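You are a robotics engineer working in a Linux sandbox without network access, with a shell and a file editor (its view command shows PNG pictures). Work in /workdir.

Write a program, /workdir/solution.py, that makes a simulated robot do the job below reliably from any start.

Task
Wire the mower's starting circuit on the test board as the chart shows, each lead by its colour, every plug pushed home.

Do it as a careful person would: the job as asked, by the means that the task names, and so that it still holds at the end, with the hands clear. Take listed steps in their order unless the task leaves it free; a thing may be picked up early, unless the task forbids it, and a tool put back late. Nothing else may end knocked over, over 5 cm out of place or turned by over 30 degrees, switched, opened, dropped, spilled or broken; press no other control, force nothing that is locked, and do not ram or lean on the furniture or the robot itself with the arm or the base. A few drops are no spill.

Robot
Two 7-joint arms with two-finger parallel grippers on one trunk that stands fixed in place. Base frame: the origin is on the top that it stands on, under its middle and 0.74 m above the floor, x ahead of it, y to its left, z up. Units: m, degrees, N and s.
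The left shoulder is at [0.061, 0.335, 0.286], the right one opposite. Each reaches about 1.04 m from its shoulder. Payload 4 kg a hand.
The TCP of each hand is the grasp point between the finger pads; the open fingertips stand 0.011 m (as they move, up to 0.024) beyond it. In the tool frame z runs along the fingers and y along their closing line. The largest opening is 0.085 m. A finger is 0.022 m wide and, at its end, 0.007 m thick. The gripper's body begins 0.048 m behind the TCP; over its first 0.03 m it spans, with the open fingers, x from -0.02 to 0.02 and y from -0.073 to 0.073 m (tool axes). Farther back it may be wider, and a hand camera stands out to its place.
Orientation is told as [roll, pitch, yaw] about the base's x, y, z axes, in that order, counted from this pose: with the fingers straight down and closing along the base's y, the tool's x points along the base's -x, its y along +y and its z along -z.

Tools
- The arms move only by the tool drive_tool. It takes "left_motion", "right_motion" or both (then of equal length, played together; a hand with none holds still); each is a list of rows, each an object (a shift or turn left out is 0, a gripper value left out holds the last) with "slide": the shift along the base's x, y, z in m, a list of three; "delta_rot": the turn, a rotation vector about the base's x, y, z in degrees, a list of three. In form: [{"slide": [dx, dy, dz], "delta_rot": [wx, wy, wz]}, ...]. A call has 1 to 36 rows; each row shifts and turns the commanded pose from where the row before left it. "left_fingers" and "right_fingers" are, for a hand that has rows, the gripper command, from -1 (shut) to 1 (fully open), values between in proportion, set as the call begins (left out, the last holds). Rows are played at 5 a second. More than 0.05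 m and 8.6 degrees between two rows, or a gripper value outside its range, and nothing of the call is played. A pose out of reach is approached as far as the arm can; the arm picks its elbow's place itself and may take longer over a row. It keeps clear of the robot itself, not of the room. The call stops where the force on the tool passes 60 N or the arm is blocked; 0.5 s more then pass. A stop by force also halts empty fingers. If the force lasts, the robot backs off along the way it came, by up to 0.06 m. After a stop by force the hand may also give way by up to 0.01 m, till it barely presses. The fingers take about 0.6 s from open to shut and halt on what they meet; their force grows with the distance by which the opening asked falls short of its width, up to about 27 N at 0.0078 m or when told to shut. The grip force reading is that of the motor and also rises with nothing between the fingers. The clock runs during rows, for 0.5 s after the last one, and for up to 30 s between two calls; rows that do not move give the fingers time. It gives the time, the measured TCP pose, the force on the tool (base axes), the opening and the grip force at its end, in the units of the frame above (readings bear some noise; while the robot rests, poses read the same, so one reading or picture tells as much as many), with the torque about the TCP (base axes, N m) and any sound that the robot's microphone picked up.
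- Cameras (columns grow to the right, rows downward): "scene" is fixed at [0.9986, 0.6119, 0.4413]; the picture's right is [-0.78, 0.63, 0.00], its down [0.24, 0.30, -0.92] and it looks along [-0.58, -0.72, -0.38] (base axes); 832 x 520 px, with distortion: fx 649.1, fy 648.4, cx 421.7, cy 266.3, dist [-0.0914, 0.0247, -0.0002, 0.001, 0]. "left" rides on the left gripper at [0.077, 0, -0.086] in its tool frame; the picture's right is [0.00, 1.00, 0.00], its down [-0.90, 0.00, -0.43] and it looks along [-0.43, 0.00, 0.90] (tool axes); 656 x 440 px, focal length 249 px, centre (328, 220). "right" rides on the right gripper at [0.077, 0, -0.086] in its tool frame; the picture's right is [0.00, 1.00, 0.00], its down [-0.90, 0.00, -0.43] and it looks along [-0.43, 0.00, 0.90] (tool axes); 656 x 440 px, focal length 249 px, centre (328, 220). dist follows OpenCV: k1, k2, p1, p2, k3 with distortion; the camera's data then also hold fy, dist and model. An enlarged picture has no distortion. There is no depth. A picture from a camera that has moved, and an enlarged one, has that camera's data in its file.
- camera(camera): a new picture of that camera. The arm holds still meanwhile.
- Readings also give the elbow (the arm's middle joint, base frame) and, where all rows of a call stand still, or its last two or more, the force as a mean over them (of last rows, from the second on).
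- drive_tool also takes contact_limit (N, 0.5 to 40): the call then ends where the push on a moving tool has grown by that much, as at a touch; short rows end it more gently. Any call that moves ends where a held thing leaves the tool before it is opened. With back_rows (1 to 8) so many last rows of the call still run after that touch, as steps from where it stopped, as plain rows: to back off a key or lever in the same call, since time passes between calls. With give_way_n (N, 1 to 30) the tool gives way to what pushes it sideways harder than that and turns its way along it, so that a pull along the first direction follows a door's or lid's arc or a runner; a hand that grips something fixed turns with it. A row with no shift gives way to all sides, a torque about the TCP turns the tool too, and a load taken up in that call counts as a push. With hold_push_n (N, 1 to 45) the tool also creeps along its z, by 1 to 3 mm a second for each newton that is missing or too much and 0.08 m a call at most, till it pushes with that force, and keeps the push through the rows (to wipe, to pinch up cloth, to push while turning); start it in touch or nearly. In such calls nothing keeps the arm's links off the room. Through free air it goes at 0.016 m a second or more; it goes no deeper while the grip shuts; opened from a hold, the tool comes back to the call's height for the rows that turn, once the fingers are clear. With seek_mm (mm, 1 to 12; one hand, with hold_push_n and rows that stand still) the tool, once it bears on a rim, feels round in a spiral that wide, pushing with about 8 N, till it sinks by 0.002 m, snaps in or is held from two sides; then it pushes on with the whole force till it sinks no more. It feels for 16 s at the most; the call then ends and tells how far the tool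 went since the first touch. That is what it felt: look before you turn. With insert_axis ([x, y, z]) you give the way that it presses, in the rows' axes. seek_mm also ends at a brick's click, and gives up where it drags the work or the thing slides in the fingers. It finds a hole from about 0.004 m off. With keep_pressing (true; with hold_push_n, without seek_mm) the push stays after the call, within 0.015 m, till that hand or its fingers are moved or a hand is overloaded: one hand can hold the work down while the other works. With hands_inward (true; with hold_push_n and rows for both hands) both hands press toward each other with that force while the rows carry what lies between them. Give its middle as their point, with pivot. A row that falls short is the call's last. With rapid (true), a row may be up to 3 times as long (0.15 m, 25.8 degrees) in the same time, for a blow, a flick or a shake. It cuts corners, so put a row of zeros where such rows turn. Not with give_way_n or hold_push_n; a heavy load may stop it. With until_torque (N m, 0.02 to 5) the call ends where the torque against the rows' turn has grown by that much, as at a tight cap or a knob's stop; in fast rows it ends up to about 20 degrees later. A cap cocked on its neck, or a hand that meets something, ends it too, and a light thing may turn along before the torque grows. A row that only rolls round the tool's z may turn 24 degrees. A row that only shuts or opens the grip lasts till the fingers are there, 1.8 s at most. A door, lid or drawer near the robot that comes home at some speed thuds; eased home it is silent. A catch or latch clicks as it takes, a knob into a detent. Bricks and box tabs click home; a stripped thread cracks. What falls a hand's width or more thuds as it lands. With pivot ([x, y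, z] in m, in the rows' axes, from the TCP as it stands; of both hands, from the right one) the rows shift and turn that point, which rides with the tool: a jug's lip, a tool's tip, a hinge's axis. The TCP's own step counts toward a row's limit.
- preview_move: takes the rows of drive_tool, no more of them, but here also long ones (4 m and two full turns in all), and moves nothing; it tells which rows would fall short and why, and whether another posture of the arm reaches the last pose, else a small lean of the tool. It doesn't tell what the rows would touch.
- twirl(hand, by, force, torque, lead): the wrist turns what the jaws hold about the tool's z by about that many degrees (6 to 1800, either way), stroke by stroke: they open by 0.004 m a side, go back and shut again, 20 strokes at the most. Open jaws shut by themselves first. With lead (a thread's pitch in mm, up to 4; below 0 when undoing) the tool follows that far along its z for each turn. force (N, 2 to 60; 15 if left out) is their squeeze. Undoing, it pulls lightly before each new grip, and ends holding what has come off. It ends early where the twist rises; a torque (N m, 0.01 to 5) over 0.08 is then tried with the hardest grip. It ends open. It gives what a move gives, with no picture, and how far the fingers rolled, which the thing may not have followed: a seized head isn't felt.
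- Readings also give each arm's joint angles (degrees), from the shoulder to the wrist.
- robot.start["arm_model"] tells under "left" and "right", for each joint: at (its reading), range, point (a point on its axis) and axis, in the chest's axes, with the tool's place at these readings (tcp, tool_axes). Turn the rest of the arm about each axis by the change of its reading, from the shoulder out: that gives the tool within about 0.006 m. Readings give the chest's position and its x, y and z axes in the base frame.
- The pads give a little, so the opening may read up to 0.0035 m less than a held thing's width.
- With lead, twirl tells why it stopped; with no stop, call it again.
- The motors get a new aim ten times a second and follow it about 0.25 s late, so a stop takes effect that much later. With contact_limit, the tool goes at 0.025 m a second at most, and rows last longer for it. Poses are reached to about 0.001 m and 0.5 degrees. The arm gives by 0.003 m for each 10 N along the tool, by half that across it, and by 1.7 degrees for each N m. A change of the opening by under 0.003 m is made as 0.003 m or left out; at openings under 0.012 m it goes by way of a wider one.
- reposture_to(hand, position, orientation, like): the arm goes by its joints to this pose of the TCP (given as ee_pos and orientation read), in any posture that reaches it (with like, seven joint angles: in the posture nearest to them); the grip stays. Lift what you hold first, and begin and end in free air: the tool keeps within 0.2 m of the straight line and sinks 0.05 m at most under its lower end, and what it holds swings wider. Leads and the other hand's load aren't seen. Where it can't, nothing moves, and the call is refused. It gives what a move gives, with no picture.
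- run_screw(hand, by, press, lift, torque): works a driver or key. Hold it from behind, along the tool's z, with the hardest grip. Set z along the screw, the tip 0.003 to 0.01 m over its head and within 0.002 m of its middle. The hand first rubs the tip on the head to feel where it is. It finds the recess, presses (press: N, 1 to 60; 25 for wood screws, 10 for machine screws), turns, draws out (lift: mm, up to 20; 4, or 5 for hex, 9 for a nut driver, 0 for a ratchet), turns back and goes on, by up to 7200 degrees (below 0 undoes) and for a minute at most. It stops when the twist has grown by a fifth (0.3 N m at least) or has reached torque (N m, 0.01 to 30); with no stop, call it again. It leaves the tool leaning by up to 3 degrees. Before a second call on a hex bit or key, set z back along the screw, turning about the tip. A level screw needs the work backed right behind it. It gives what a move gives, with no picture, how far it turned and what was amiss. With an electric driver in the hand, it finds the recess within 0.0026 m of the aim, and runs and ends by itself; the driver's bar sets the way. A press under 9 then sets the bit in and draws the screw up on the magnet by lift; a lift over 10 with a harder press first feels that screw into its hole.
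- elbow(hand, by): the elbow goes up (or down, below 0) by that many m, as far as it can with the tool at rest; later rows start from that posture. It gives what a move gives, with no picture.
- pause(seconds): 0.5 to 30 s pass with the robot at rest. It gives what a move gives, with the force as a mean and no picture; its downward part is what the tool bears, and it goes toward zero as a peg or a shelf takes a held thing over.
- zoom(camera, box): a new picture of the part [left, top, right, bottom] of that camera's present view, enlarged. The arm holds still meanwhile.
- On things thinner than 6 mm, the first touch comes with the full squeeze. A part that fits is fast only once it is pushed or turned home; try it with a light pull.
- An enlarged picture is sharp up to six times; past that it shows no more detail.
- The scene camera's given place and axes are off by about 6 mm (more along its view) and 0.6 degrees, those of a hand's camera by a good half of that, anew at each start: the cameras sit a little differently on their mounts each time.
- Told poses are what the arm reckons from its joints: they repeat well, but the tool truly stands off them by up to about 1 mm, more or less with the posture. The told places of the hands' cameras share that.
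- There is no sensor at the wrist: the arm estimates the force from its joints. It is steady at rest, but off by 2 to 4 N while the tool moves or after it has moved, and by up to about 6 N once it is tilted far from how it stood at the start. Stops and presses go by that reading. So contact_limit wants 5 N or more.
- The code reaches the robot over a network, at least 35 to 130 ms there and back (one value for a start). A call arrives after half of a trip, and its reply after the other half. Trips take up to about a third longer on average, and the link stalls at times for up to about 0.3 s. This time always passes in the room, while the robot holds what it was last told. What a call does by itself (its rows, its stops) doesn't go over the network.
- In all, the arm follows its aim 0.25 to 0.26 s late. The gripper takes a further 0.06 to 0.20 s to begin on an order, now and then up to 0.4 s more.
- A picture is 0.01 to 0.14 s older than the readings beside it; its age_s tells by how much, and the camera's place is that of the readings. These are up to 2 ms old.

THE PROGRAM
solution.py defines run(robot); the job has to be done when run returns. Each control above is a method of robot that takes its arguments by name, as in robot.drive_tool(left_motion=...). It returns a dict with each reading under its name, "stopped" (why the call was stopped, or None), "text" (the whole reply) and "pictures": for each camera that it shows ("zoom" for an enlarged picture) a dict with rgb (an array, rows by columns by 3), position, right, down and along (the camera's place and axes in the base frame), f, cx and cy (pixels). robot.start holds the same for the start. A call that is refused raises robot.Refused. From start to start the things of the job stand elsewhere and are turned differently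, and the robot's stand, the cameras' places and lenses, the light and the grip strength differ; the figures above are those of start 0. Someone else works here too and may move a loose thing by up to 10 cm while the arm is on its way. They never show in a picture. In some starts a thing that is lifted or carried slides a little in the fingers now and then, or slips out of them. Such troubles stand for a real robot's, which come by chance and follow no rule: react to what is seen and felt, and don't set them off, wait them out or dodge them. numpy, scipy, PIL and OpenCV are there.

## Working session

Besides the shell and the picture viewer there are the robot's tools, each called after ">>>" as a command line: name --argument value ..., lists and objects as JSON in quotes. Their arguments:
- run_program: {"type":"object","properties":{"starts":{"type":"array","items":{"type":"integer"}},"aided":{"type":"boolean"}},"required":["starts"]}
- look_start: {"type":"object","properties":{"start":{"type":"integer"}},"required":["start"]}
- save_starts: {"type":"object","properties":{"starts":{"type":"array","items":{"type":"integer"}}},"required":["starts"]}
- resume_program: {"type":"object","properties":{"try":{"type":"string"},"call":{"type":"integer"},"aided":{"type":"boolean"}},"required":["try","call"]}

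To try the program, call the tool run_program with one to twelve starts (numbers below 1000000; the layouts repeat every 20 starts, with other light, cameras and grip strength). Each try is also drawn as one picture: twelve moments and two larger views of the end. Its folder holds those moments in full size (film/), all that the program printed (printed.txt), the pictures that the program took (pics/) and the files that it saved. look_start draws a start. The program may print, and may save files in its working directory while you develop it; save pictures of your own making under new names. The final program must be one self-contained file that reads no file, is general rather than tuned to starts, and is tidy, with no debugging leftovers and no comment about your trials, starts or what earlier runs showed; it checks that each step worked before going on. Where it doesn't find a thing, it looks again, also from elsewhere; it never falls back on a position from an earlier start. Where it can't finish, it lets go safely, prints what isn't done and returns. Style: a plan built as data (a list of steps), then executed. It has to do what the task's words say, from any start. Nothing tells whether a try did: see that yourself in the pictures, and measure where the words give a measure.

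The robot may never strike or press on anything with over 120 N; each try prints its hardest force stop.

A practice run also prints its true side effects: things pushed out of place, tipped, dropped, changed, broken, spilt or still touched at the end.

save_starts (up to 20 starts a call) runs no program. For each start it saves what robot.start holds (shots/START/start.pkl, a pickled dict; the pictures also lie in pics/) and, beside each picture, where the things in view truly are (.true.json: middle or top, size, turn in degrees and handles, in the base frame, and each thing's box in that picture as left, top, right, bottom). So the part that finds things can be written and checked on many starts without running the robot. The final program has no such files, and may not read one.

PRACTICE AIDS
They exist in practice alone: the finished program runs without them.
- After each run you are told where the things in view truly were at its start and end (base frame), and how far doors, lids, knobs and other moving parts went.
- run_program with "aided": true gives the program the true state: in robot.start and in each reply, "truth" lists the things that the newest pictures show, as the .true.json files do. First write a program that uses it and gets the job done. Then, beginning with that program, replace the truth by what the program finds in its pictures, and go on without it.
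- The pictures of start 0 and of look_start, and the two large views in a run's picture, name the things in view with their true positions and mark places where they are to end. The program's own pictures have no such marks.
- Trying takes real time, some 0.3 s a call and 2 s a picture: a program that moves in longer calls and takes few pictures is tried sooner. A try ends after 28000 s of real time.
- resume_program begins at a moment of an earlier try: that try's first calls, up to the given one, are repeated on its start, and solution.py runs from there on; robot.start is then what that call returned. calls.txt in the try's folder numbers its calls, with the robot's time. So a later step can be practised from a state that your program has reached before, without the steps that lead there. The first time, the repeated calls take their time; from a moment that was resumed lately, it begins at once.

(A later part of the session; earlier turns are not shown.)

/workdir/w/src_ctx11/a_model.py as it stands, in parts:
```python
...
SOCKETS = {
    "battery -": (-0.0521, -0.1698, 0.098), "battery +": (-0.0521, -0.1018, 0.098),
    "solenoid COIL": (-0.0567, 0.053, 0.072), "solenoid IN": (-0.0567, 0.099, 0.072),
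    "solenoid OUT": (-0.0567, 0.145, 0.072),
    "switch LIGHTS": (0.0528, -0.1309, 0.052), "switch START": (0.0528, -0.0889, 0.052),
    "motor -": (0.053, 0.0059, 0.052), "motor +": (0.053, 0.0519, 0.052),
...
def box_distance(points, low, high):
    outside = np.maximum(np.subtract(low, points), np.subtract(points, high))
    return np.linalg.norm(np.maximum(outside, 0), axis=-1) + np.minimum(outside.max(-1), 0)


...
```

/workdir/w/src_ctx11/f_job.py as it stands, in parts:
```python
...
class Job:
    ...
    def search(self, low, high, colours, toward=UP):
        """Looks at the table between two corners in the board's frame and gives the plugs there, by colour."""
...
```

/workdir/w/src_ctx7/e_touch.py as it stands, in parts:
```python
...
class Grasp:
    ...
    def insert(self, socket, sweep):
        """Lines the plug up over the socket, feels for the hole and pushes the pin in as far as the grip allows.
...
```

View /workdir/runs/038_start600/film.png

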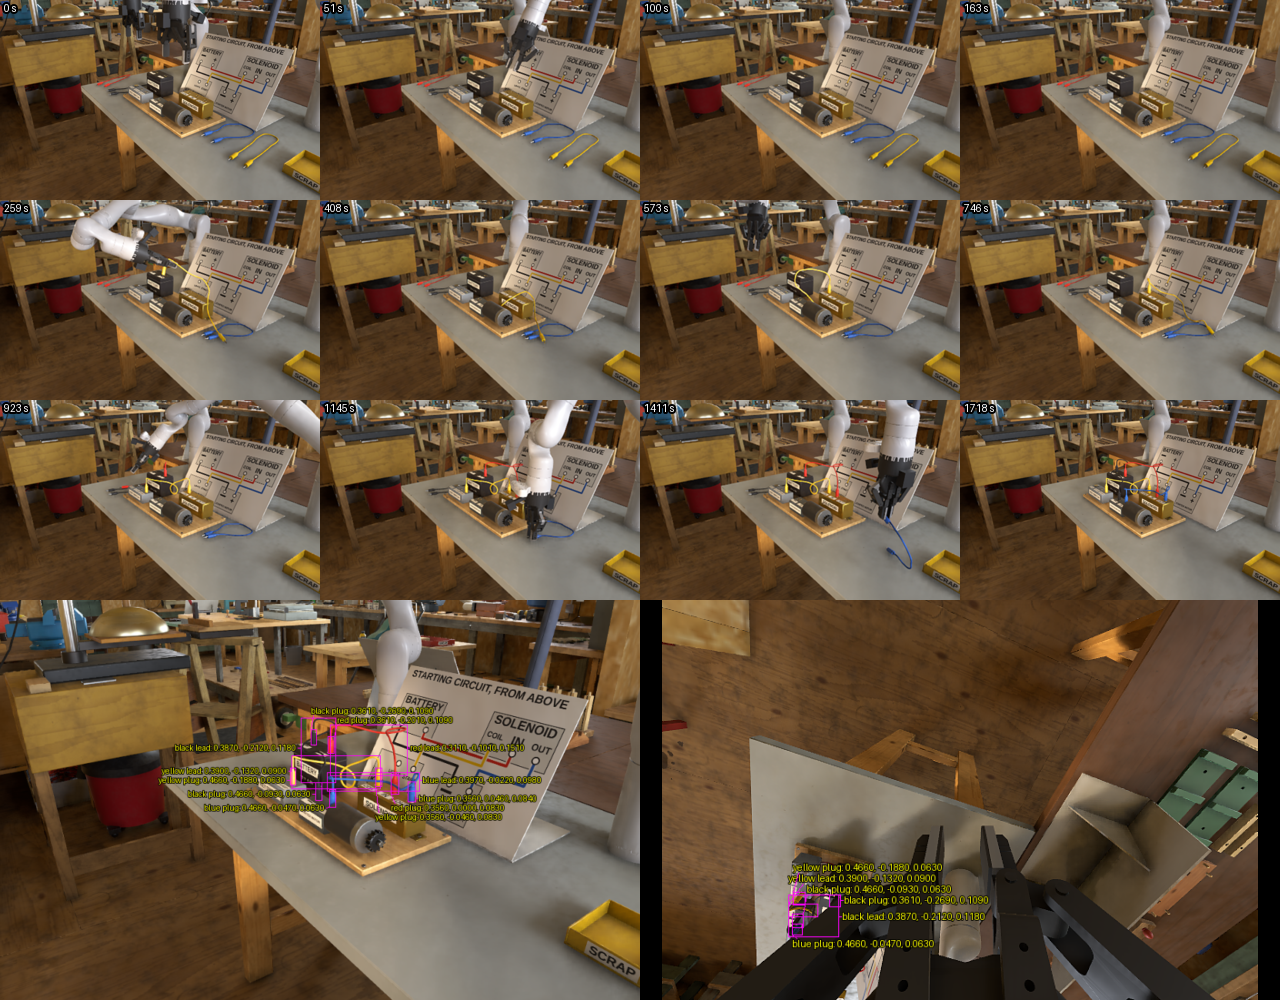

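```bash
cd /workdir; ls -ld --time-style=full-iso runs/03[2-8]*; ls -l --time-style=full-iso runs/038_start600 runs/038_start606; ls runs/038_start600/pics | wc -l; ls -l --time-style=full-iso runs/038_start600/pics | sed -n '2p;100p;$p'; for d in runs/03[1-3]*; do echo $d $(tail -1 $d/calls.txt); done; uptime; nproc
```

```text
drwxr-xr-x 4 agent agent 4096 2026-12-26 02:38:44.198406726 +0000 runs/032_start418
drwxr-xr-x 4 agent agent 4096 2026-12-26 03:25:06.350539730 +0000 runs/033_start435
drwxr-xr-x 4 agent agent 4096 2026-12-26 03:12:00.430502158 +0000 runs/033_start438
drwxr-xr-x 4 agent agent 4096 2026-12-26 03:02:29.810474879 +0000 runs/033_start503
drwxr-xr-x 4 agent agent 4096 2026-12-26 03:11:31.630500782 +0000 runs/033_start507
drwxr-xr-x 4 agent agent 4096 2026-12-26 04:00:44.690641956 +0000 runs/034_start435
drwxr-xr-x 4 agent agent 4096 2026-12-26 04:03:32.750649991 +0000 runs/035_start435
drwxr-xr-x 4 agent agent 4096 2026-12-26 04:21:59.050702879 +0000 runs/036_start435
drwxr-xr-x 4 agent agent 4096 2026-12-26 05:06:14.718829836 +0000 runs/037_start435
drwxr-xr-x 4 agent agent 4096 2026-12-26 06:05:28.834999745 +0000 runs/038_start600
drwxr-xr-x 4 agent agent 4096 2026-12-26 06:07:05.935004387 +0000 runs/038_start606
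runs/038_start600:
total 1920
-rw-r--r-- 1 agent agent   21906 1970-01-01 00:00:00.000000000 +0000 calls.txt
drwxr-xr-x 2 agent agent    4096 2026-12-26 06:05:28.766999742 +0000 film
-rw-r--r-- 1 agent agent 1785951 1970-01-01 00:00:00.000000000 +0000 film.png
drwxr-xr-x 2 agent agent   20480 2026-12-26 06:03:15.049259149 +0000 pics
-rw-r--r-- 1 agent agent      45 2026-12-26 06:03:21.482993657 +0000 printed.txt
-rw-r--r-- 1 agent agent  121831 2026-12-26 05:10:19.260537542 +0000 solution.py

runs/038_start606:
total 1968
-rw-r--r-- 1 agent agent   21242 1970-01-01 00:00:00.000000000 +0000 calls.txt
drwxr-xr-x 2 agent agent    4096 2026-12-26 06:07:05.751004379 +0000 film
-rw-r--r-- 1 agent agent 1838339 1970-01-01 00:00:00.000000000 +0000 film.png
drwxr-xr-x 2 agent agent   20480 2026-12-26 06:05:35.879882662 +0000 pics
-rw-r--r-- 1 agent agent      45 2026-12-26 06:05:42.280795960 +0000 printed.txt
-rw-r--r-- 1 agent agent  121831 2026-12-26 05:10:18.840708476 +0000 solution.py
624
-rw-r--r-- 1 agent agent    196 1970-01-01 00:00:00.000000000 +0000 000_left.json
-rw-r--r-- 1 agent agent    203 1970-01-01 00:00:00.000000000 +0000 1043_zoom.json
-rw-r--r-- 1 agent agent 352537 1970-01-01 00:00:00.000000000 +0000 997_zoom.png
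runs/031_start418 810 1329.8 s reposture_to
runs/032_start418 714 1156.4 s drive_tool
runs/033_start435 824 1547.1 s zoom
runs/033_start438 535 955.9 s reposture_to
runs/033_start503 475 790.8 s reposture_to
runs/033_start507 642 1093.2 s reposture_to
 06:07:42 up 15:18,  0 users,  load average: 0.01, 0.06, 0.08
2
```

```bash
cd /workdir; for d in runs/02[0-9]* runs/03*; do [ -f $d/calls.txt ] || continue; s=$(stat -c %Y $d/solution.py); e=$(stat -c %Y $d/printed.txt); n=$(wc -l < $d/calls.txt); p=$(grep -c -E "zoom|camera" $d/calls.txt); echo "$d start $(date -d @$s +%H:%M) dur $(( (e-s)/60 )) min calls $n pics $p  $(tail -1 $d/calls.txt | cut -d' ' -f2) s"; done
```

```text
runs/020_start310 start 21:15 dur 16 min calls 409 pics 121  743.1 s
runs/021_start310 start 21:33 dur 5 min calls 541 pics 174  945.6 s
runs/022_start310 start 21:40 dur 8 min calls 617 pics 188  1054.9 s
runs/023_start400 start 21:50 dur 24 min calls 501 pics 141  869.3 s
runs/023_start401 start 21:50 dur 23 min calls 500 pics 138  850.1 s
runs/023_start402 start 21:50 dur 30 min calls 648 pics 284  1147.5 s
runs/023_start403 start 21:50 dur 22 min calls 470 pics 143  777.8 s
runs/023_start407 start 21:50 dur 31 min calls 605 pics 172  1082.1 s
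runs/023_start408 start 21:50 dur 14 min calls 269 pics 93  541.2 s
runs/023_start409 start 21:51 dur 36 min calls 807 pics 267  1335.2 s
runs/023_start412 start 21:50 dur 27 min calls 576 pics 175  980.0 s
runs/024_start401 start 22:46 dur 14 min calls 506 pics 138  859.6 s
runs/025_start413 start 23:03 dur 26 min calls 664 pics 154  1094.0 s
runs/025_start414 start 23:04 dur 61 min calls 1237 pics 365  2122.5 s
runs/025_start415 start 23:03 dur 41 min calls 834 pics 215  1430.6 s
runs/025_start416 start 23:04 dur 33 min calls 630 pics 148  1037.6 s
runs/025_start418 start 23:03 dur 31 min calls 612 pics 136  974.8 s
runs/025_start419 start 23:03 dur 48 min calls 953 pics 274  1601.3 s
runs/026_start416 start 00:18 dur 28 min calls 644 pics 152  1068.0 s
runs/027_start416 start 00:49 dur 2 min calls 683 pics 165  1125.2 s
runs/028_start414 start 00:57 dur 37 min calls 992 pics 264  1729.1 s
runs/029_start414 start 01:38 dur 1 min calls 373 pics 126  680.7 s
runs/030_start416 start 01:43 dur 4 min calls 709 pics 168  1172.0 s
runs/031_start418 start 01:49 dur 37 min calls 810 pics 168  1329.8 s
runs/032_start418 start 02:30 dur 6 min calls 714 pics 147  1156.4 s
runs/033_start435 start 02:42 dur 41 min calls 824 pics 222  1547.1 s
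runs/033_start438 start 02:42 dur 29 min calls 535 pics 162  955.9 s
runs/033_start503 start 02:42 dur 19 min calls 475 pics 146  790.8 s
runs/033_start507 start 02:42 dur 28 min calls 642 pics 204  1093.2 s
runs/034_start435 start 03:32 dur 27 min calls 592 pics 168  1097.5 s
runs/035_start435 start 04:02 dur 0 min calls 600 pics 172  1101.0 s
runs/036_start435 start 04:06 dur 14 min calls 847 pics 218  1609.5 s
runs/037_start435 start 04:24 dur 39 min calls 1241 pics 378  2549.1 s
runs/038_start600 start 05:10 dur 53 min calls 989 pics 309  1718.2 s
runs/038_start606 start 05:10 dur 55 min calls 956 pics 289  1724.1 s
```

```bash
cd /workdir; cat > w/trail.py <<'EOF'
import glob,pickle,re,sys,numpy as np
sys.path.insert(0,'/workdir/w')
exec(open('/workdir/src/a_model.py').read())
rows=[]
for d in sorted(glob.glob('/workdir/runs/0*')):
    if int(d.split('/')[-1][:3])<int(sys.argv[1]): continue
    try: L=open(d+'/notes.txt').read().splitlines()
    except: continue
    last={}; seated={}; pend=None; mv=None
    for l in L:
        m=re.search(r'found (\w+) TRUE \S+ \S+ \S+ (\[.*\]) (-?\d+)',l)
        if m:
            p=np.array(eval(m[2]))
            if pend and pend[0]==m[1]:
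                s=np.array(SOCKETS[pend[1]]); 
                print(d[-12:],l.split()[0],pend[0][:3],pend[1][-7:].rjust(8),pend[3],'before',[q[:2].tolist() for q in pend[2]][-2:],'after',p.tolist(),m[3],'reach %.3f'%np.linalg.norm((p-s)[:2]),'gap %.3f'%box_distance(p[:2],(-.105,-.21),(.105,.21)))
                pend=None
            last.setdefault(m[1],[]).append(p)
        m=re.search(r'\] move (\w+) (\S+) (\[.*?\]) (\[.*?\])',l)
        if m: mv=(m[1][0],eval(m[4])[3])
        m=re.search(r'SEATED (\w+ \S+)',l)
        if m:
            c={'battery +':'red','solenoid IN':'red','battery -':'black','motor -':'black','switch START':'yellow','solenoid COIL':'yellow'}.get(m[1],'blue')
            pend=(c,m[1],list(last.get(c,[])),mv)
EOF
python3 w/trail.py 23 | sort -k3,3 -k4,5 | cut -c1-190
```

```text
023_start409 [648 bla  motor - ('r', 0.0) before [[0.034, -0.303], [0.034, -0.312]] after [0.028, -0.205, 0.018] -142 reach 0.212 gap -0.005
023_start400 [420 bla  ttery - ('r', -105.0) before [[0.127, -0.256], [0.113, -0.316]] after [0.015, -0.261, 0.006] -29 reach 0.113 gap 0.051
023_start401 [413 bla  ttery - ('r', -45.0) before [[0.003, -0.327], [0.017, -0.28]] after [-0.025, -0.296, 0.006] -48 reach 0.129 gap 0.086
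023_start403 [417 bla  ttery - ('r', -90.0) before [[0.122, -0.282], [0.123, -0.24]] after [0.067, -0.259, 0.006] -23 reach 0.149 gap 0.049
023_start407 [453 bla  ttery - ('r', 30.0) before [[0.144, -0.3], [0.169, -0.341]] after [0.068, -0.223, 0.006] -38 reach 0.131 gap 0.013
023_start407 [528 bla  ttery - ('r', 0.0) before [[-0.096, -0.36], [0.049, -0.356]] after [-0.1, -0.248, 0.006] -157 reach 0.092 gap 0.038
023_start409 [565 bla  ttery - ('r', 15.0) before [[0.021, -0.314], [0.027, -0.27]] after [0.025, -0.32, 0.006] -57 reach 0.169 gap 0.110
023_start409 [752 bla  ttery - ('r', -135.0) before [[-0.044, -0.339], [0.1, -0.357]] after [0.087, -0.317, 0.006] -155 reach 0.203 gap 0.107
023_start412 [527 bla  ttery - ('l', 30.0) before [[0.018, -0.289], [0.013, -0.242]] after [0.021, -0.29, 0.006] -12 reach 0.141 gap 0.080
025_start413 [560 bla  ttery - ('r', -105.0) before [[0.101, -0.314], [0.108, -0.267]] after [0.015, -0.264, 0.006] -31 reach 0.116 gap 0.054
025_start414 [1000 bla  ttery - ('r', 30.0) before [[0.148, -0.31], [0.151, -0.259]] after [0.11, -0.304, 0.006] -13 reach 0.210 gap 0.094
025_start415 [772 bla  ttery - ('r', 15.0) before [[0.139, -0.262], [0.16, -0.298]] after [0.057, -0.272, 0.006] -11 reach 0.149 gap 0.062
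025_start416 [564 bla  ttery - ('r', 15.0) before [[0.057, -0.294], [0.068, -0.243]] after [0.058, -0.302, 0.006] -18 reach 0.172 gap 0.092
025_start418 [543 bla  ttery - ('r', 15.0) before [[0.112, -0.259], [0.091, -0.318]] after [0.064, -0.309, 0.006] -24 reach 0.181 gap 0.099
025_start419 [829 bla  ttery - ('r', -0.0) before [[0.029, -0.262], [0.03, -0.261]] after [-0.011, -0.23, 0.006] -55 reach 0.073 gap 0.020
028_start414 [921 bla  ttery - ('r', 30.0) before [[0.152, -0.259], [0.151, -0.306]] after [0.112, -0.302, 0.006] -12 reach 0.211 gap 0.092
033_start435 [655 bla  ttery - ('r', 30.0) before [[0.138, -0.261], [0.16, -0.299]] after [0.08, -0.281, 0.006] -8 reach 0.173 gap 0.071
033_start438 [443 bla  ttery - ('r', 15.0) before [[0.096, -0.306], [0.112, -0.258]] after [0.058, -0.298, 0.006] -20 reach 0.169 gap 0.088
033_start503 [418 bla  ttery - ('r', -90.0) before [[0.121, -0.282], [0.124, -0.243]] after [0.07, -0.26, 0.006] -22 reach 0.152 gap 0.050
033_start507 [549 bla  ttery - ('r', 30.0) before [[0.169, -0.34], [0.145, -0.3]] after [0.068, -0.225, 0.006] -41 reach 0.132 gap 0.015
023_start412 [336 blu  motor + ('r', -45.0) before [[0.155, 0.211], [0.162, 0.164]] after [0.117, 0.133, 0.006] 56 reach 0.103 gap 0.012
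025_start416 [409 blu  motor + ('r', -45.0) before [[0.138, 0.216], [0.126, 0.264]] after [0.118, 0.2, 0.006] 7 reach 0.162 gap 0.013
023_start400 [334 blu  oid OUT ('r', -30.0) before [[0.016, 0.241], [0.019, 0.273]] after [0.011, 0.26, 0.006] 19 reach 0.133 gap 0.050
023_start401 [332 blu  oid OUT ('r', -15.0) before [[0.071, 0.272], [0.072, 0.317]] after [0.005, 0.281, 0.006] 23 reach 0.149 gap 0.071
023_start403 [329 blu  oid OUT ('r', -15.0) before [[0.039, 0.258], [0.048, 0.304]] after [0.013, 0.283, 0.006] 23 reach 0.155 gap 0.073
023_start407 [357 blu  oid OUT ('l', 30.0) before [[0.16, 0.419], [0.154, 0.33]] after [0.031, 0.287, 0.006] 29 reach 0.167 gap 0.077
023_start409 [423 blu  oid OUT ('l', 30.0) before [[0.18, 0.439], [0.12, 0.324]] after [-0.018, 0.252, 0.006] 66 reach 0.114 gap 0.042
023_start412 [427 blu  oid OUT ('r', 150.0) before [[-0.197, 0.461], [-0.013, 0.338]] after [-0.002, 0.267, 0.005] 4 reach 0.134 gap 0.057
025_start413 [417 blu  oid OUT ('r', -15.0) before [[-0.007, 0.333], [-0.001, 0.381]] after [-0.055, 0.229, 0.006] 48 reach 0.084 gap 0.019
025_start414 [587 blu  oid OUT ('l', 45.0) before [[0.08, 0.415], [0.08, 0.414]] after [0.131, 0.129, 0.006] 63 reach 0.188 gap 0.026
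025_start415 [459 blu  oid OUT ('l', 45.0) before [[0.135, 0.256], [0.104, 0.294]] after [-0.019, 0.224, 0.006] 32 reach 0.088 gap 0.014
025_start415 [588 blu  oid OUT ('l', 45.0) before [[0.119, 0.353], [0.118, 0.352]] after [-0.01, 0.235, 0.006] 30 reach 0.101 gap 0.025
025_start418 [409 blu  oid OUT ('l', -0.0) before [[0.141, 0.265], [0.148, 0.312]] after [0.015, 0.259, 0.006] 19 reach 0.135 gap 0.049
025_start419 [620 blu  oid OUT ('l', 30.0) before [[0.117, 0.263], [0.1, 0.306]] after [-0.01, 0.246, 0.006] 25 reach 0.111 gap 0.036
028_start414 [692 blu  oid OUT ('l', 45.0) before [[0.081, 0.414], [0.08, 0.414]] after [0.125, 0.139, 0.006] 71 reach 0.182 gap 0.020
033_start435 [358 blu  oid OUT ('l', 45.0) before [[0.137, 0.257], [0.106, 0.296]] after [-0.028, 0.219, 0.006] 30 reach 0.079 gap 0.009
033_start435 [438 blu  oid OUT ('l', -0.0) before [[0.101, 0.3], [0.074, 0.276]] after [0.074, 0.221, 0.006] 14 reach 0.151 gap 0.011
033_start435 [575 blu  oid OUT ('l', -225.0) before [[0.098, 0.362], [0.004, 0.366]] after [0.008, 0.216, 0.006] -4 reach 0.096 gap 0.006
033_start438 [344 blu  oid OUT ('l', 0.0) before [[0.143, 0.264], [0.15, 0.311]] after [-0.001, 0.252, 0.006] 20 reach 0.121 gap 0.042
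033_start503 [319 blu  oid OUT ('r', -15.0) before [[0.049, 0.305], [0.039, 0.258]] after [0.01, 0.281, 0.006] 24 reach 0.151 gap 0.071
033_start507 [415 blu  oid OUT ('l', 45.0) before [[0.046, 0.312], [0.04, 0.52]] after [-0.101, 0.228, 0.006] 75 reach 0.094 gap 0.018
037_start435 [1193 blu  oid OUT ('r', -15.0) before [[-0.058, 0.26], [0.058, 0.347]] after [-0.005, 0.115, 0.018] 127 reach 0.060 gap -0.095
037_start435 [839 blu  oid OUT ('l', 0.0) before [[0.077, 0.465], [0.05, 0.35]] after [0.004, 0.217, 0.006] -3 reach 0.094 gap 0.007
037_start435 [991 blu  oid OUT ('l', -255.0) before [[0.044, 0.271], [-0.026, 0.262]] after [-0.125, 0.196, 0.006] -127 reach 0.085 gap 0.020
023_start400 [232 red  ttery + ('r', 60.0) before [[0.109, -0.377], [0.129, -0.421]] after [0.055, -0.298, 0.006] -34 reach 0.224 gap 0.088
023_start401 [222 red  ttery + ('r', 75.0) before [[0.072, -0.367], [0.084, -0.414]] after [0.044, -0.301, 0.006] -39 reach 0.221 gap 0.091
023_start402 [210 red  ttery + ('r', 30.0) before [[0.074, -0.417], [0.052, -0.374]] after [0.024, -0.303, 0.006] -50 reach 0.215 gap 0.093
023_start403 [235 red  ttery + ('r', 75.0) before [[0.044, -0.369], [0.033, -0.411]] after [0.013, -0.323, 0.006] -45 reach 0.231 gap 0.113
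023_start407 [223 red  ttery + ('r', 15.0) before [[0.058, -0.398], [0.068, -0.351]] after [0.053, -0.338, 0.006] -50 reach 0.259 gap 0.128
023_start409 [289 red  ttery + ('r', -30.0) before [[0.118, -0.397], [0.144, -0.356]] after [0.049, -0.249, 0.006] -23 reach 0.179 gap 0.039
023_start412 [230 red  ttery + ('r', 105.0) before [[0.153, -0.427], [0.141, -0.38]] after [0.063, -0.278, 0.006] -31 reach 0.210 gap 0.068
025_start413 [276 red  ttery + ('r', -30.0) before [[0.052, -0.379], [0.034, -0.424]] after [0.037, -0.325, 0.006] -56 reach 0.240 gap 0.115
025_start414 [403 red  ttery + ('r', 15.0) before [[0.055, -0.414], [0.066, -0.368]] after [0.048, -0.319, 0.006] -46 reach 0.239 gap 0.109
025_start415 [333 red  ttery + ('r', 30.0) before [[0.059, -0.258], [0.045, -0.296]] after [0.051, -0.289, 0.006] -8 reach 0.214 gap 0.079
025_start416 [273 red  ttery + ('r', 15.0) before [[0.002, -0.38], [0.007, -0.428]] after [-0.016, -0.298, 0.006] -58 reach 0.199 gap 0.088
025_start418 [283 red  ttery + ('r', 30.0) before [[0.104, -0.416], [0.082, -0.373]] after [0.045, -0.301, 0.006] -38 reach 0.222 gap 0.091
025_start419 [504 red  ttery + ('r', 30.0) before [[0.038, -0.341], [0.063, -0.383]] after [0.031, -0.318, 0.006] -50 reach 0.232 gap 0.108
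028_start414 [534 red  ttery + ('r', 30.0) before [[0.062, -0.328], [0.053, -0.419]] after [0.059, -0.315, 0.006] -49 reach 0.240 gap 0.105
033_start435 [260 red  ttery + ('r', 30.0) before [[0.059, -0.26], [0.047, -0.297]] after [0.052, -0.294, 0.006] 8 reach 0.219 gap 0.084
033_start438 [246 red  ttery + ('r', 30.0) before [[0.103, -0.415], [0.082, -0.372]] after [0.046, -0.304, 0.006] -39 reach 0.225 gap 0.094
033_start503 [230 red  ttery + ('r', 75.0) before [[0.044, -0.369], [0.034, -0.411]] after [0.018, -0.326, 0.006] -46 reach 0.235 gap 0.116
033_start507 [239 red  ttery + ('r', 15.0) before [[0.058, -0.397], [0.069, -0.35]] after [0.055, -0.336, 0.006] -51 reach 0.258 gap 0.126
025_start414 [281 yel  h START ('r', 60.0) before [[0.158, -0.066], [0.144, 0.194]] after [0.154, -0.072, 0.006] -21 reach 0.103 gap 0.049
025_start419 [281 yel  h START ('l', 60.0) before [[0.117, 0.446], [0.04, 0.291]] after [0.178, 0.079, 0.006] 31 reach 0.209 gap 0.073
025_start419 [385 yel  h START ('r', -60.0) before [[0.178, 0.079], [0.045, -0.268]] after [0.198, 0.119, 0.006] 21 reach 0.254 gap 0.093
023_start400 [127 yel  id COIL ('r', -15.0) before [[0.042, 0.374], [0.035, 0.422]] after [0.005, 0.304, 0.006] 51 reach 0.258 gap 0.094
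023_start401 [129 yel  id COIL ('r', -15.0) before [[0.095, 0.383], [0.091, 0.43]] after [0.019, 0.336, 0.006] 59 reach 0.293 gap 0.126
023_start402 [113 yel  id COIL ('r', -30.0) before [[0.06, 0.335], [0.08, 0.379]] after [0.057, 0.3, 0.006] 38 reach 0.272 gap 0.090
023_start403 [136 yel  id COIL ('r', -15.0) before [[0.063, 0.373], [0.041, 0.416]] after [-0.005, 0.316, 0.006] 65 reach 0.268 gap 0.106
023_start407 [119 yel  id COIL ('r', -15.0) before [[0.025, 0.388], [0.043, 0.433]] after [0.014, 0.308, 0.006] 49 reach 0.265 gap 0.098
023_start408 [119 yel  id COIL ('r', -15.0) before [[0.015, 0.393], [0.012, 0.441]] after [0.016, 0.341, 0.006] 55 reach 0.297 gap 0.131
023_start409 [127 yel  id COIL ('l', 45.0) before [[0.089, 0.367], [0.076, 0.413]] after [-0.041, 0.228, 0.006] 53 reach 0.176 gap 0.018
023_start412 [141 yel  id COIL ('l', -105.0) before [[-0.011, 0.376], [0.012, 0.418]] after [-0.022, 0.24, 0.006] 50 reach 0.190 gap 0.030
025_start413 [147 yel  id COIL ('l', -120.0) before [[0.137, 0.452], [0.113, 0.411]] after [0.104, 0.281, 0.006] 76 reach 0.279 gap 0.071
025_start415 [156 yel  id COIL ('r', -15.0) before [[0.084, 0.395], [0.073, 0.441]] after [-0.025, 0.279, 0.006] 56 reach 0.228 gap 0.069
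025_start416 [140 yel  id COIL ('r', -30.0) before [[0.096, 0.329], [0.104, 0.377]] after [0.019, 0.274, 0.006] 43 reach 0.234 gap 0.064
025_start418 [153 yel  id COIL ('r', -30.0) before [[0.099, 0.448], [0.076, 0.406]] after [0.053, 0.323, 0.006] 64 reach 0.291 gap 0.113
025_start419 [163 yel  id COIL ('r', -30.0) before [[0.115, 0.398], [0.117, 0.446]] after [0.04, 0.291, 0.006] 48 reach 0.257 gap 0.081
033_start435 [140 yel  id COIL ('r', -15.0) before [[0.085, 0.395], [0.074, 0.441]] after [-0.028, 0.271, 0.006] 54 reach 0.220 gap 0.061
033_start438 [148 yel  id COIL ('r', -30.0) before [[0.099, 0.449], [0.076, 0.407]] after [0.056, 0.323, 0.006] 61 reach 0.293 gap 0.113
033_start503 [133 yel  id COIL ('r', -15.0) before [[0.063, 0.374], [0.041, 0.416]] after [-0.007, 0.322, 0.006] 57 reach 0.274 gap 0.112
033_start507 [118 yel  id COIL ('r', -15.0) before [[0.024, 0.388], [0.042, 0.432]] after [0.001, 0.307, 0.006] 52 reach 0.260 gap 0.097
```

```bash
cd /workdir; sed -n 1,110p src/b_vision.py; ls runs/033_start435/*.pkl | tr '\n' ' '; ls w
```

```text
# ---------------------------------------------------------------------------------------------
# Pictures
# ---------------------------------------------------------------------------------------------

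class View:
    """A picture with its camera. mount is the camera's error: a shift and a turn in its own axes."""

    def __init__(self, picture, mount=np.zeros(6)):
        self.picture, self.cover = picture, None
        self.rgb = np.asarray(picture["rgb"], np.float32)
        self.size = np.array(self.rgb.shape[1::-1])
        self.focal = np.array([picture["f"], picture.get("fy", picture["f"])])
        self.centre = np.array([picture["cx"], picture["cy"]])
        self.radial = picture["dist"][:2] if "dist" in picture else None
        self.remount(mount)

    def remount(self, mount):
        axes = np.array([self.picture[name] for name in ("right", "down", "along")], float)
        self.eye = self.picture["position"] + mount[:3] @ axes
        self.axes = Rotation.from_rotvec(mount[3:]).as_matrix().T @ axes
        return self

    def project(self, points):
        local = (points - self.eye) @ self.axes.T
        flat = local[..., :2] / np.maximum(local[..., 2:], 1e-3)
        if self.radial is not None:
            r2 = np.minimum((flat ** 2).sum(-1, keepdims=True), 1.5)
            flat = flat * (1 + self.radial[0] * r2 + self.radial[1] * r2 ** 2)
        return flat * self.focal + self.centre

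    def scale(self, point):
        """Pixels to the metre at this point."""
        return self.focal[0] / ((point - self.eye) @ self.axes[2])

    def inside(self, pixels, border=2):
        return ((pixels > border) & (pixels < self.size - border)).all(-1)

    def sample(self, image, pixels):
        """The image's values at these pixels, interpolated."""
        flat = pixels.reshape(-1, 2).astype(np.float32) - 0.5
        count = len(flat)
        flat = np.resize(flat, (count // 4096 + 1, 4096, 2))
        values = cv2.remap(image, flat, None, cv2.INTER_LINEAR, borderMode=cv2.BORDER_REPLICATE)
        return values.reshape((-1,) + image.shape[2:])[:count].reshape(pixels.shape[:-1] + image.shape[2:])

    def shows(self, points):
        """Which points lie in the picture and not behind the robot's own parts."""
        pixels = self.project(points)
        if self.cover is None:
            return self.inside(pixels)
        return self.inside(pixels) & (self.sample(self.cover, pixels) > (points - self.eye) @ self.axes[2])

    def cover_with(self, balls):
        """Notes how far the camera sees at each pixel, with these balls (x, y, z, radius) in its way."""
        self.cover = np.full(self.rgb.shape[:2], 9, np.float32)
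        depths = (balls[:, :3] - self.eye) @ self.axes[2]
        for i in np.argsort(-depths):
            if depths[i] > balls[i, 3] + 0.01:
                size = int(self.focal[0] * balls[i, 3] / depths[i] * 1.15) + 2
                cv2.circle(self.cover, tuple(int(c) for c in self.project(balls[i, :3])), size, float(depths[i]), -1)


def blurred(image, sigma):
    return cv2.GaussianBlur(np.asarray(image, np.float32), (0, 0), sigma)


def correlation(samples, pattern):
    """Normalised correlation along the last axis."""
    return (unit(samples - samples.mean(-1, keepdims=True)) * unit(pattern - pattern.mean())).sum(-1)


def best_apart(poses, scores, count, apart=0.06):
    """The best few poses that lie apart from one another."""
    scores, best = scores.copy(), []
    while len(best) < count and scores.max() > -np.inf:
        best.append(poses[scores.argmax()])
        scores[np.linalg.norm(poses[:, :2] - best[-1][:2], axis=1) < apart] = -np.inf
    return best


# ---- the board -------------------------------------------------------------------------------

LOOKS = {  # brightness, yellowness
    "table": (0.8, 0.0), "wood": (0.8, 0.55), "dark": (0.0, 0.0), "brass": (0.8, 1.0), "grey": (0.6, -0.1)}


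def board_surface(step):
    """Points on the board's parts and on the table round it, with how they look."""
    points, looks = [], []
    for low, high, material in [((-0.135, -0.24, -0.001), (0.135, 0.24, 0.0), "table")] + BOARD_BOXES:
        ticks = [np.linspace(a, b, 2 * max(1, round((b - a) / step)) + 1)[1::2] for a, b in zip(low, high)]
        faces = [(2, high[2])]
        if high[2] > 0.02:
            faces += [(axis, side[axis]) for axis in (0, 1) for side in (low, high)]
        for axis, level in faces:
            face = grid(*[[level] if i == axis else ticks[i] for i in range(3)])
            points.append(face)
            looks += [LOOKS[material]] * len(face)
    return np.concatenate(points), np.array(looks)


def guess_board(view, count=4):
    """Likely poses of the board in a picture from afar, the best first, each with its score."""
    _, green, blue = np.moveaxis(view.rgb, -1, 0)
    maps = np.dstack([np.minimum(np.log(view.rgb.max(-1) + 15), np.log(np.median(view.rgb.max(-1)) + 15)),
                      (green - blue) / (green + blue + 20)])

    def scores(poses, near, step, blur):
        points, looks = board_surface(step)
        seen = ~hidden_by_board(near, view.eye, placed(near, points))
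runs/033_start435/log.pkl runs/033_start435/state_0.pkl runs/033_start435/state_129.pkl runs/033_start435/state_184.pkl runs/033_start435/state_2.pkl runs/033_start435/state_215.pkl runs/033_start435/state_24.pkl runs/033_start435/state_255.pkl runs/033_start435/state_300.pkl runs/033_start435/state_347.pkl runs/033_start435/state_358.pkl runs/033_start435/state_362.pkl runs/033_start435/state_385.pkl runs/033_start435/state_40.pkl runs/033_start435/state_427.pkl runs/033_start435/state_438.pkl runs/033_start435/state_443.pkl runs/033_start435/state_467.pkl runs/033_start435/state_55.pkl runs/033_start435/state_563.pkl runs/033_start435/state_576.pkl runs/033_start435/state_580.pkl runs/033_start435/state_600.pkl runs/033_start435/state_650.pkl runs/033_start435/state_691.pkl runs/033_start435/state_8.pkl runs/033_start435/state_80.pkl runs/033_start435/state_800.pkl runs/033_start435/state_807.pkl C.pkl
D.pkl
F.pkl
H.pkl
R.pkl
T.pkl
a.png
b.png
ba.pkl
ba.py
c.pkl
collect.py
coltest.py
cordtest.py
dev.py
exp_spin.py
final_v1.py
held.py
held2.py
held3.py
held4.py
held5.py
held_0.pkl
held_1.pkl
heldstat.py
iktest.py
isin.py
lib0.py
map_10.png
map_14.png
map_29.png
map_t1.png
model.py
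mont.py
mv.sh
parts.py
plot.py
prof.py
r.png
rows_black_a.pkl
rows_black_b.pkl
rows_blue_b.pkl
rows_red_b.pkl
rows_yellow_b.pkl
sc0.png
sc1.png
sc2.png
sc3.png
sc4.png
show.py
src_ctx10
src_ctx11
src_ctx3
src_ctx4
src_ctx6
src_ctx7
src_ctx8
src_ctx9
sum.sh
t1.py
t10.py
t11.py
t12.py
t13.py
t14.py
t15.py
t16.py
t17.py
t18.py
t19.py
t2.py
t20.py
t21.py
t22.py
t23.py
t24.py
t25.py
t26.py
t27.py
t28.py
t29.py
t3.py
t30.py
t31.py
t32.py
t33.py
t34.py
t35.py
t36.py
t37.py
t38.py
t39.py
t4.py
t40.py
t41.py
t42.py
t43.py
t44.py
t45.py
t5.py
t6.py
t7.py
t8.py
t9.py
trail.py
util.py
wire.py
```

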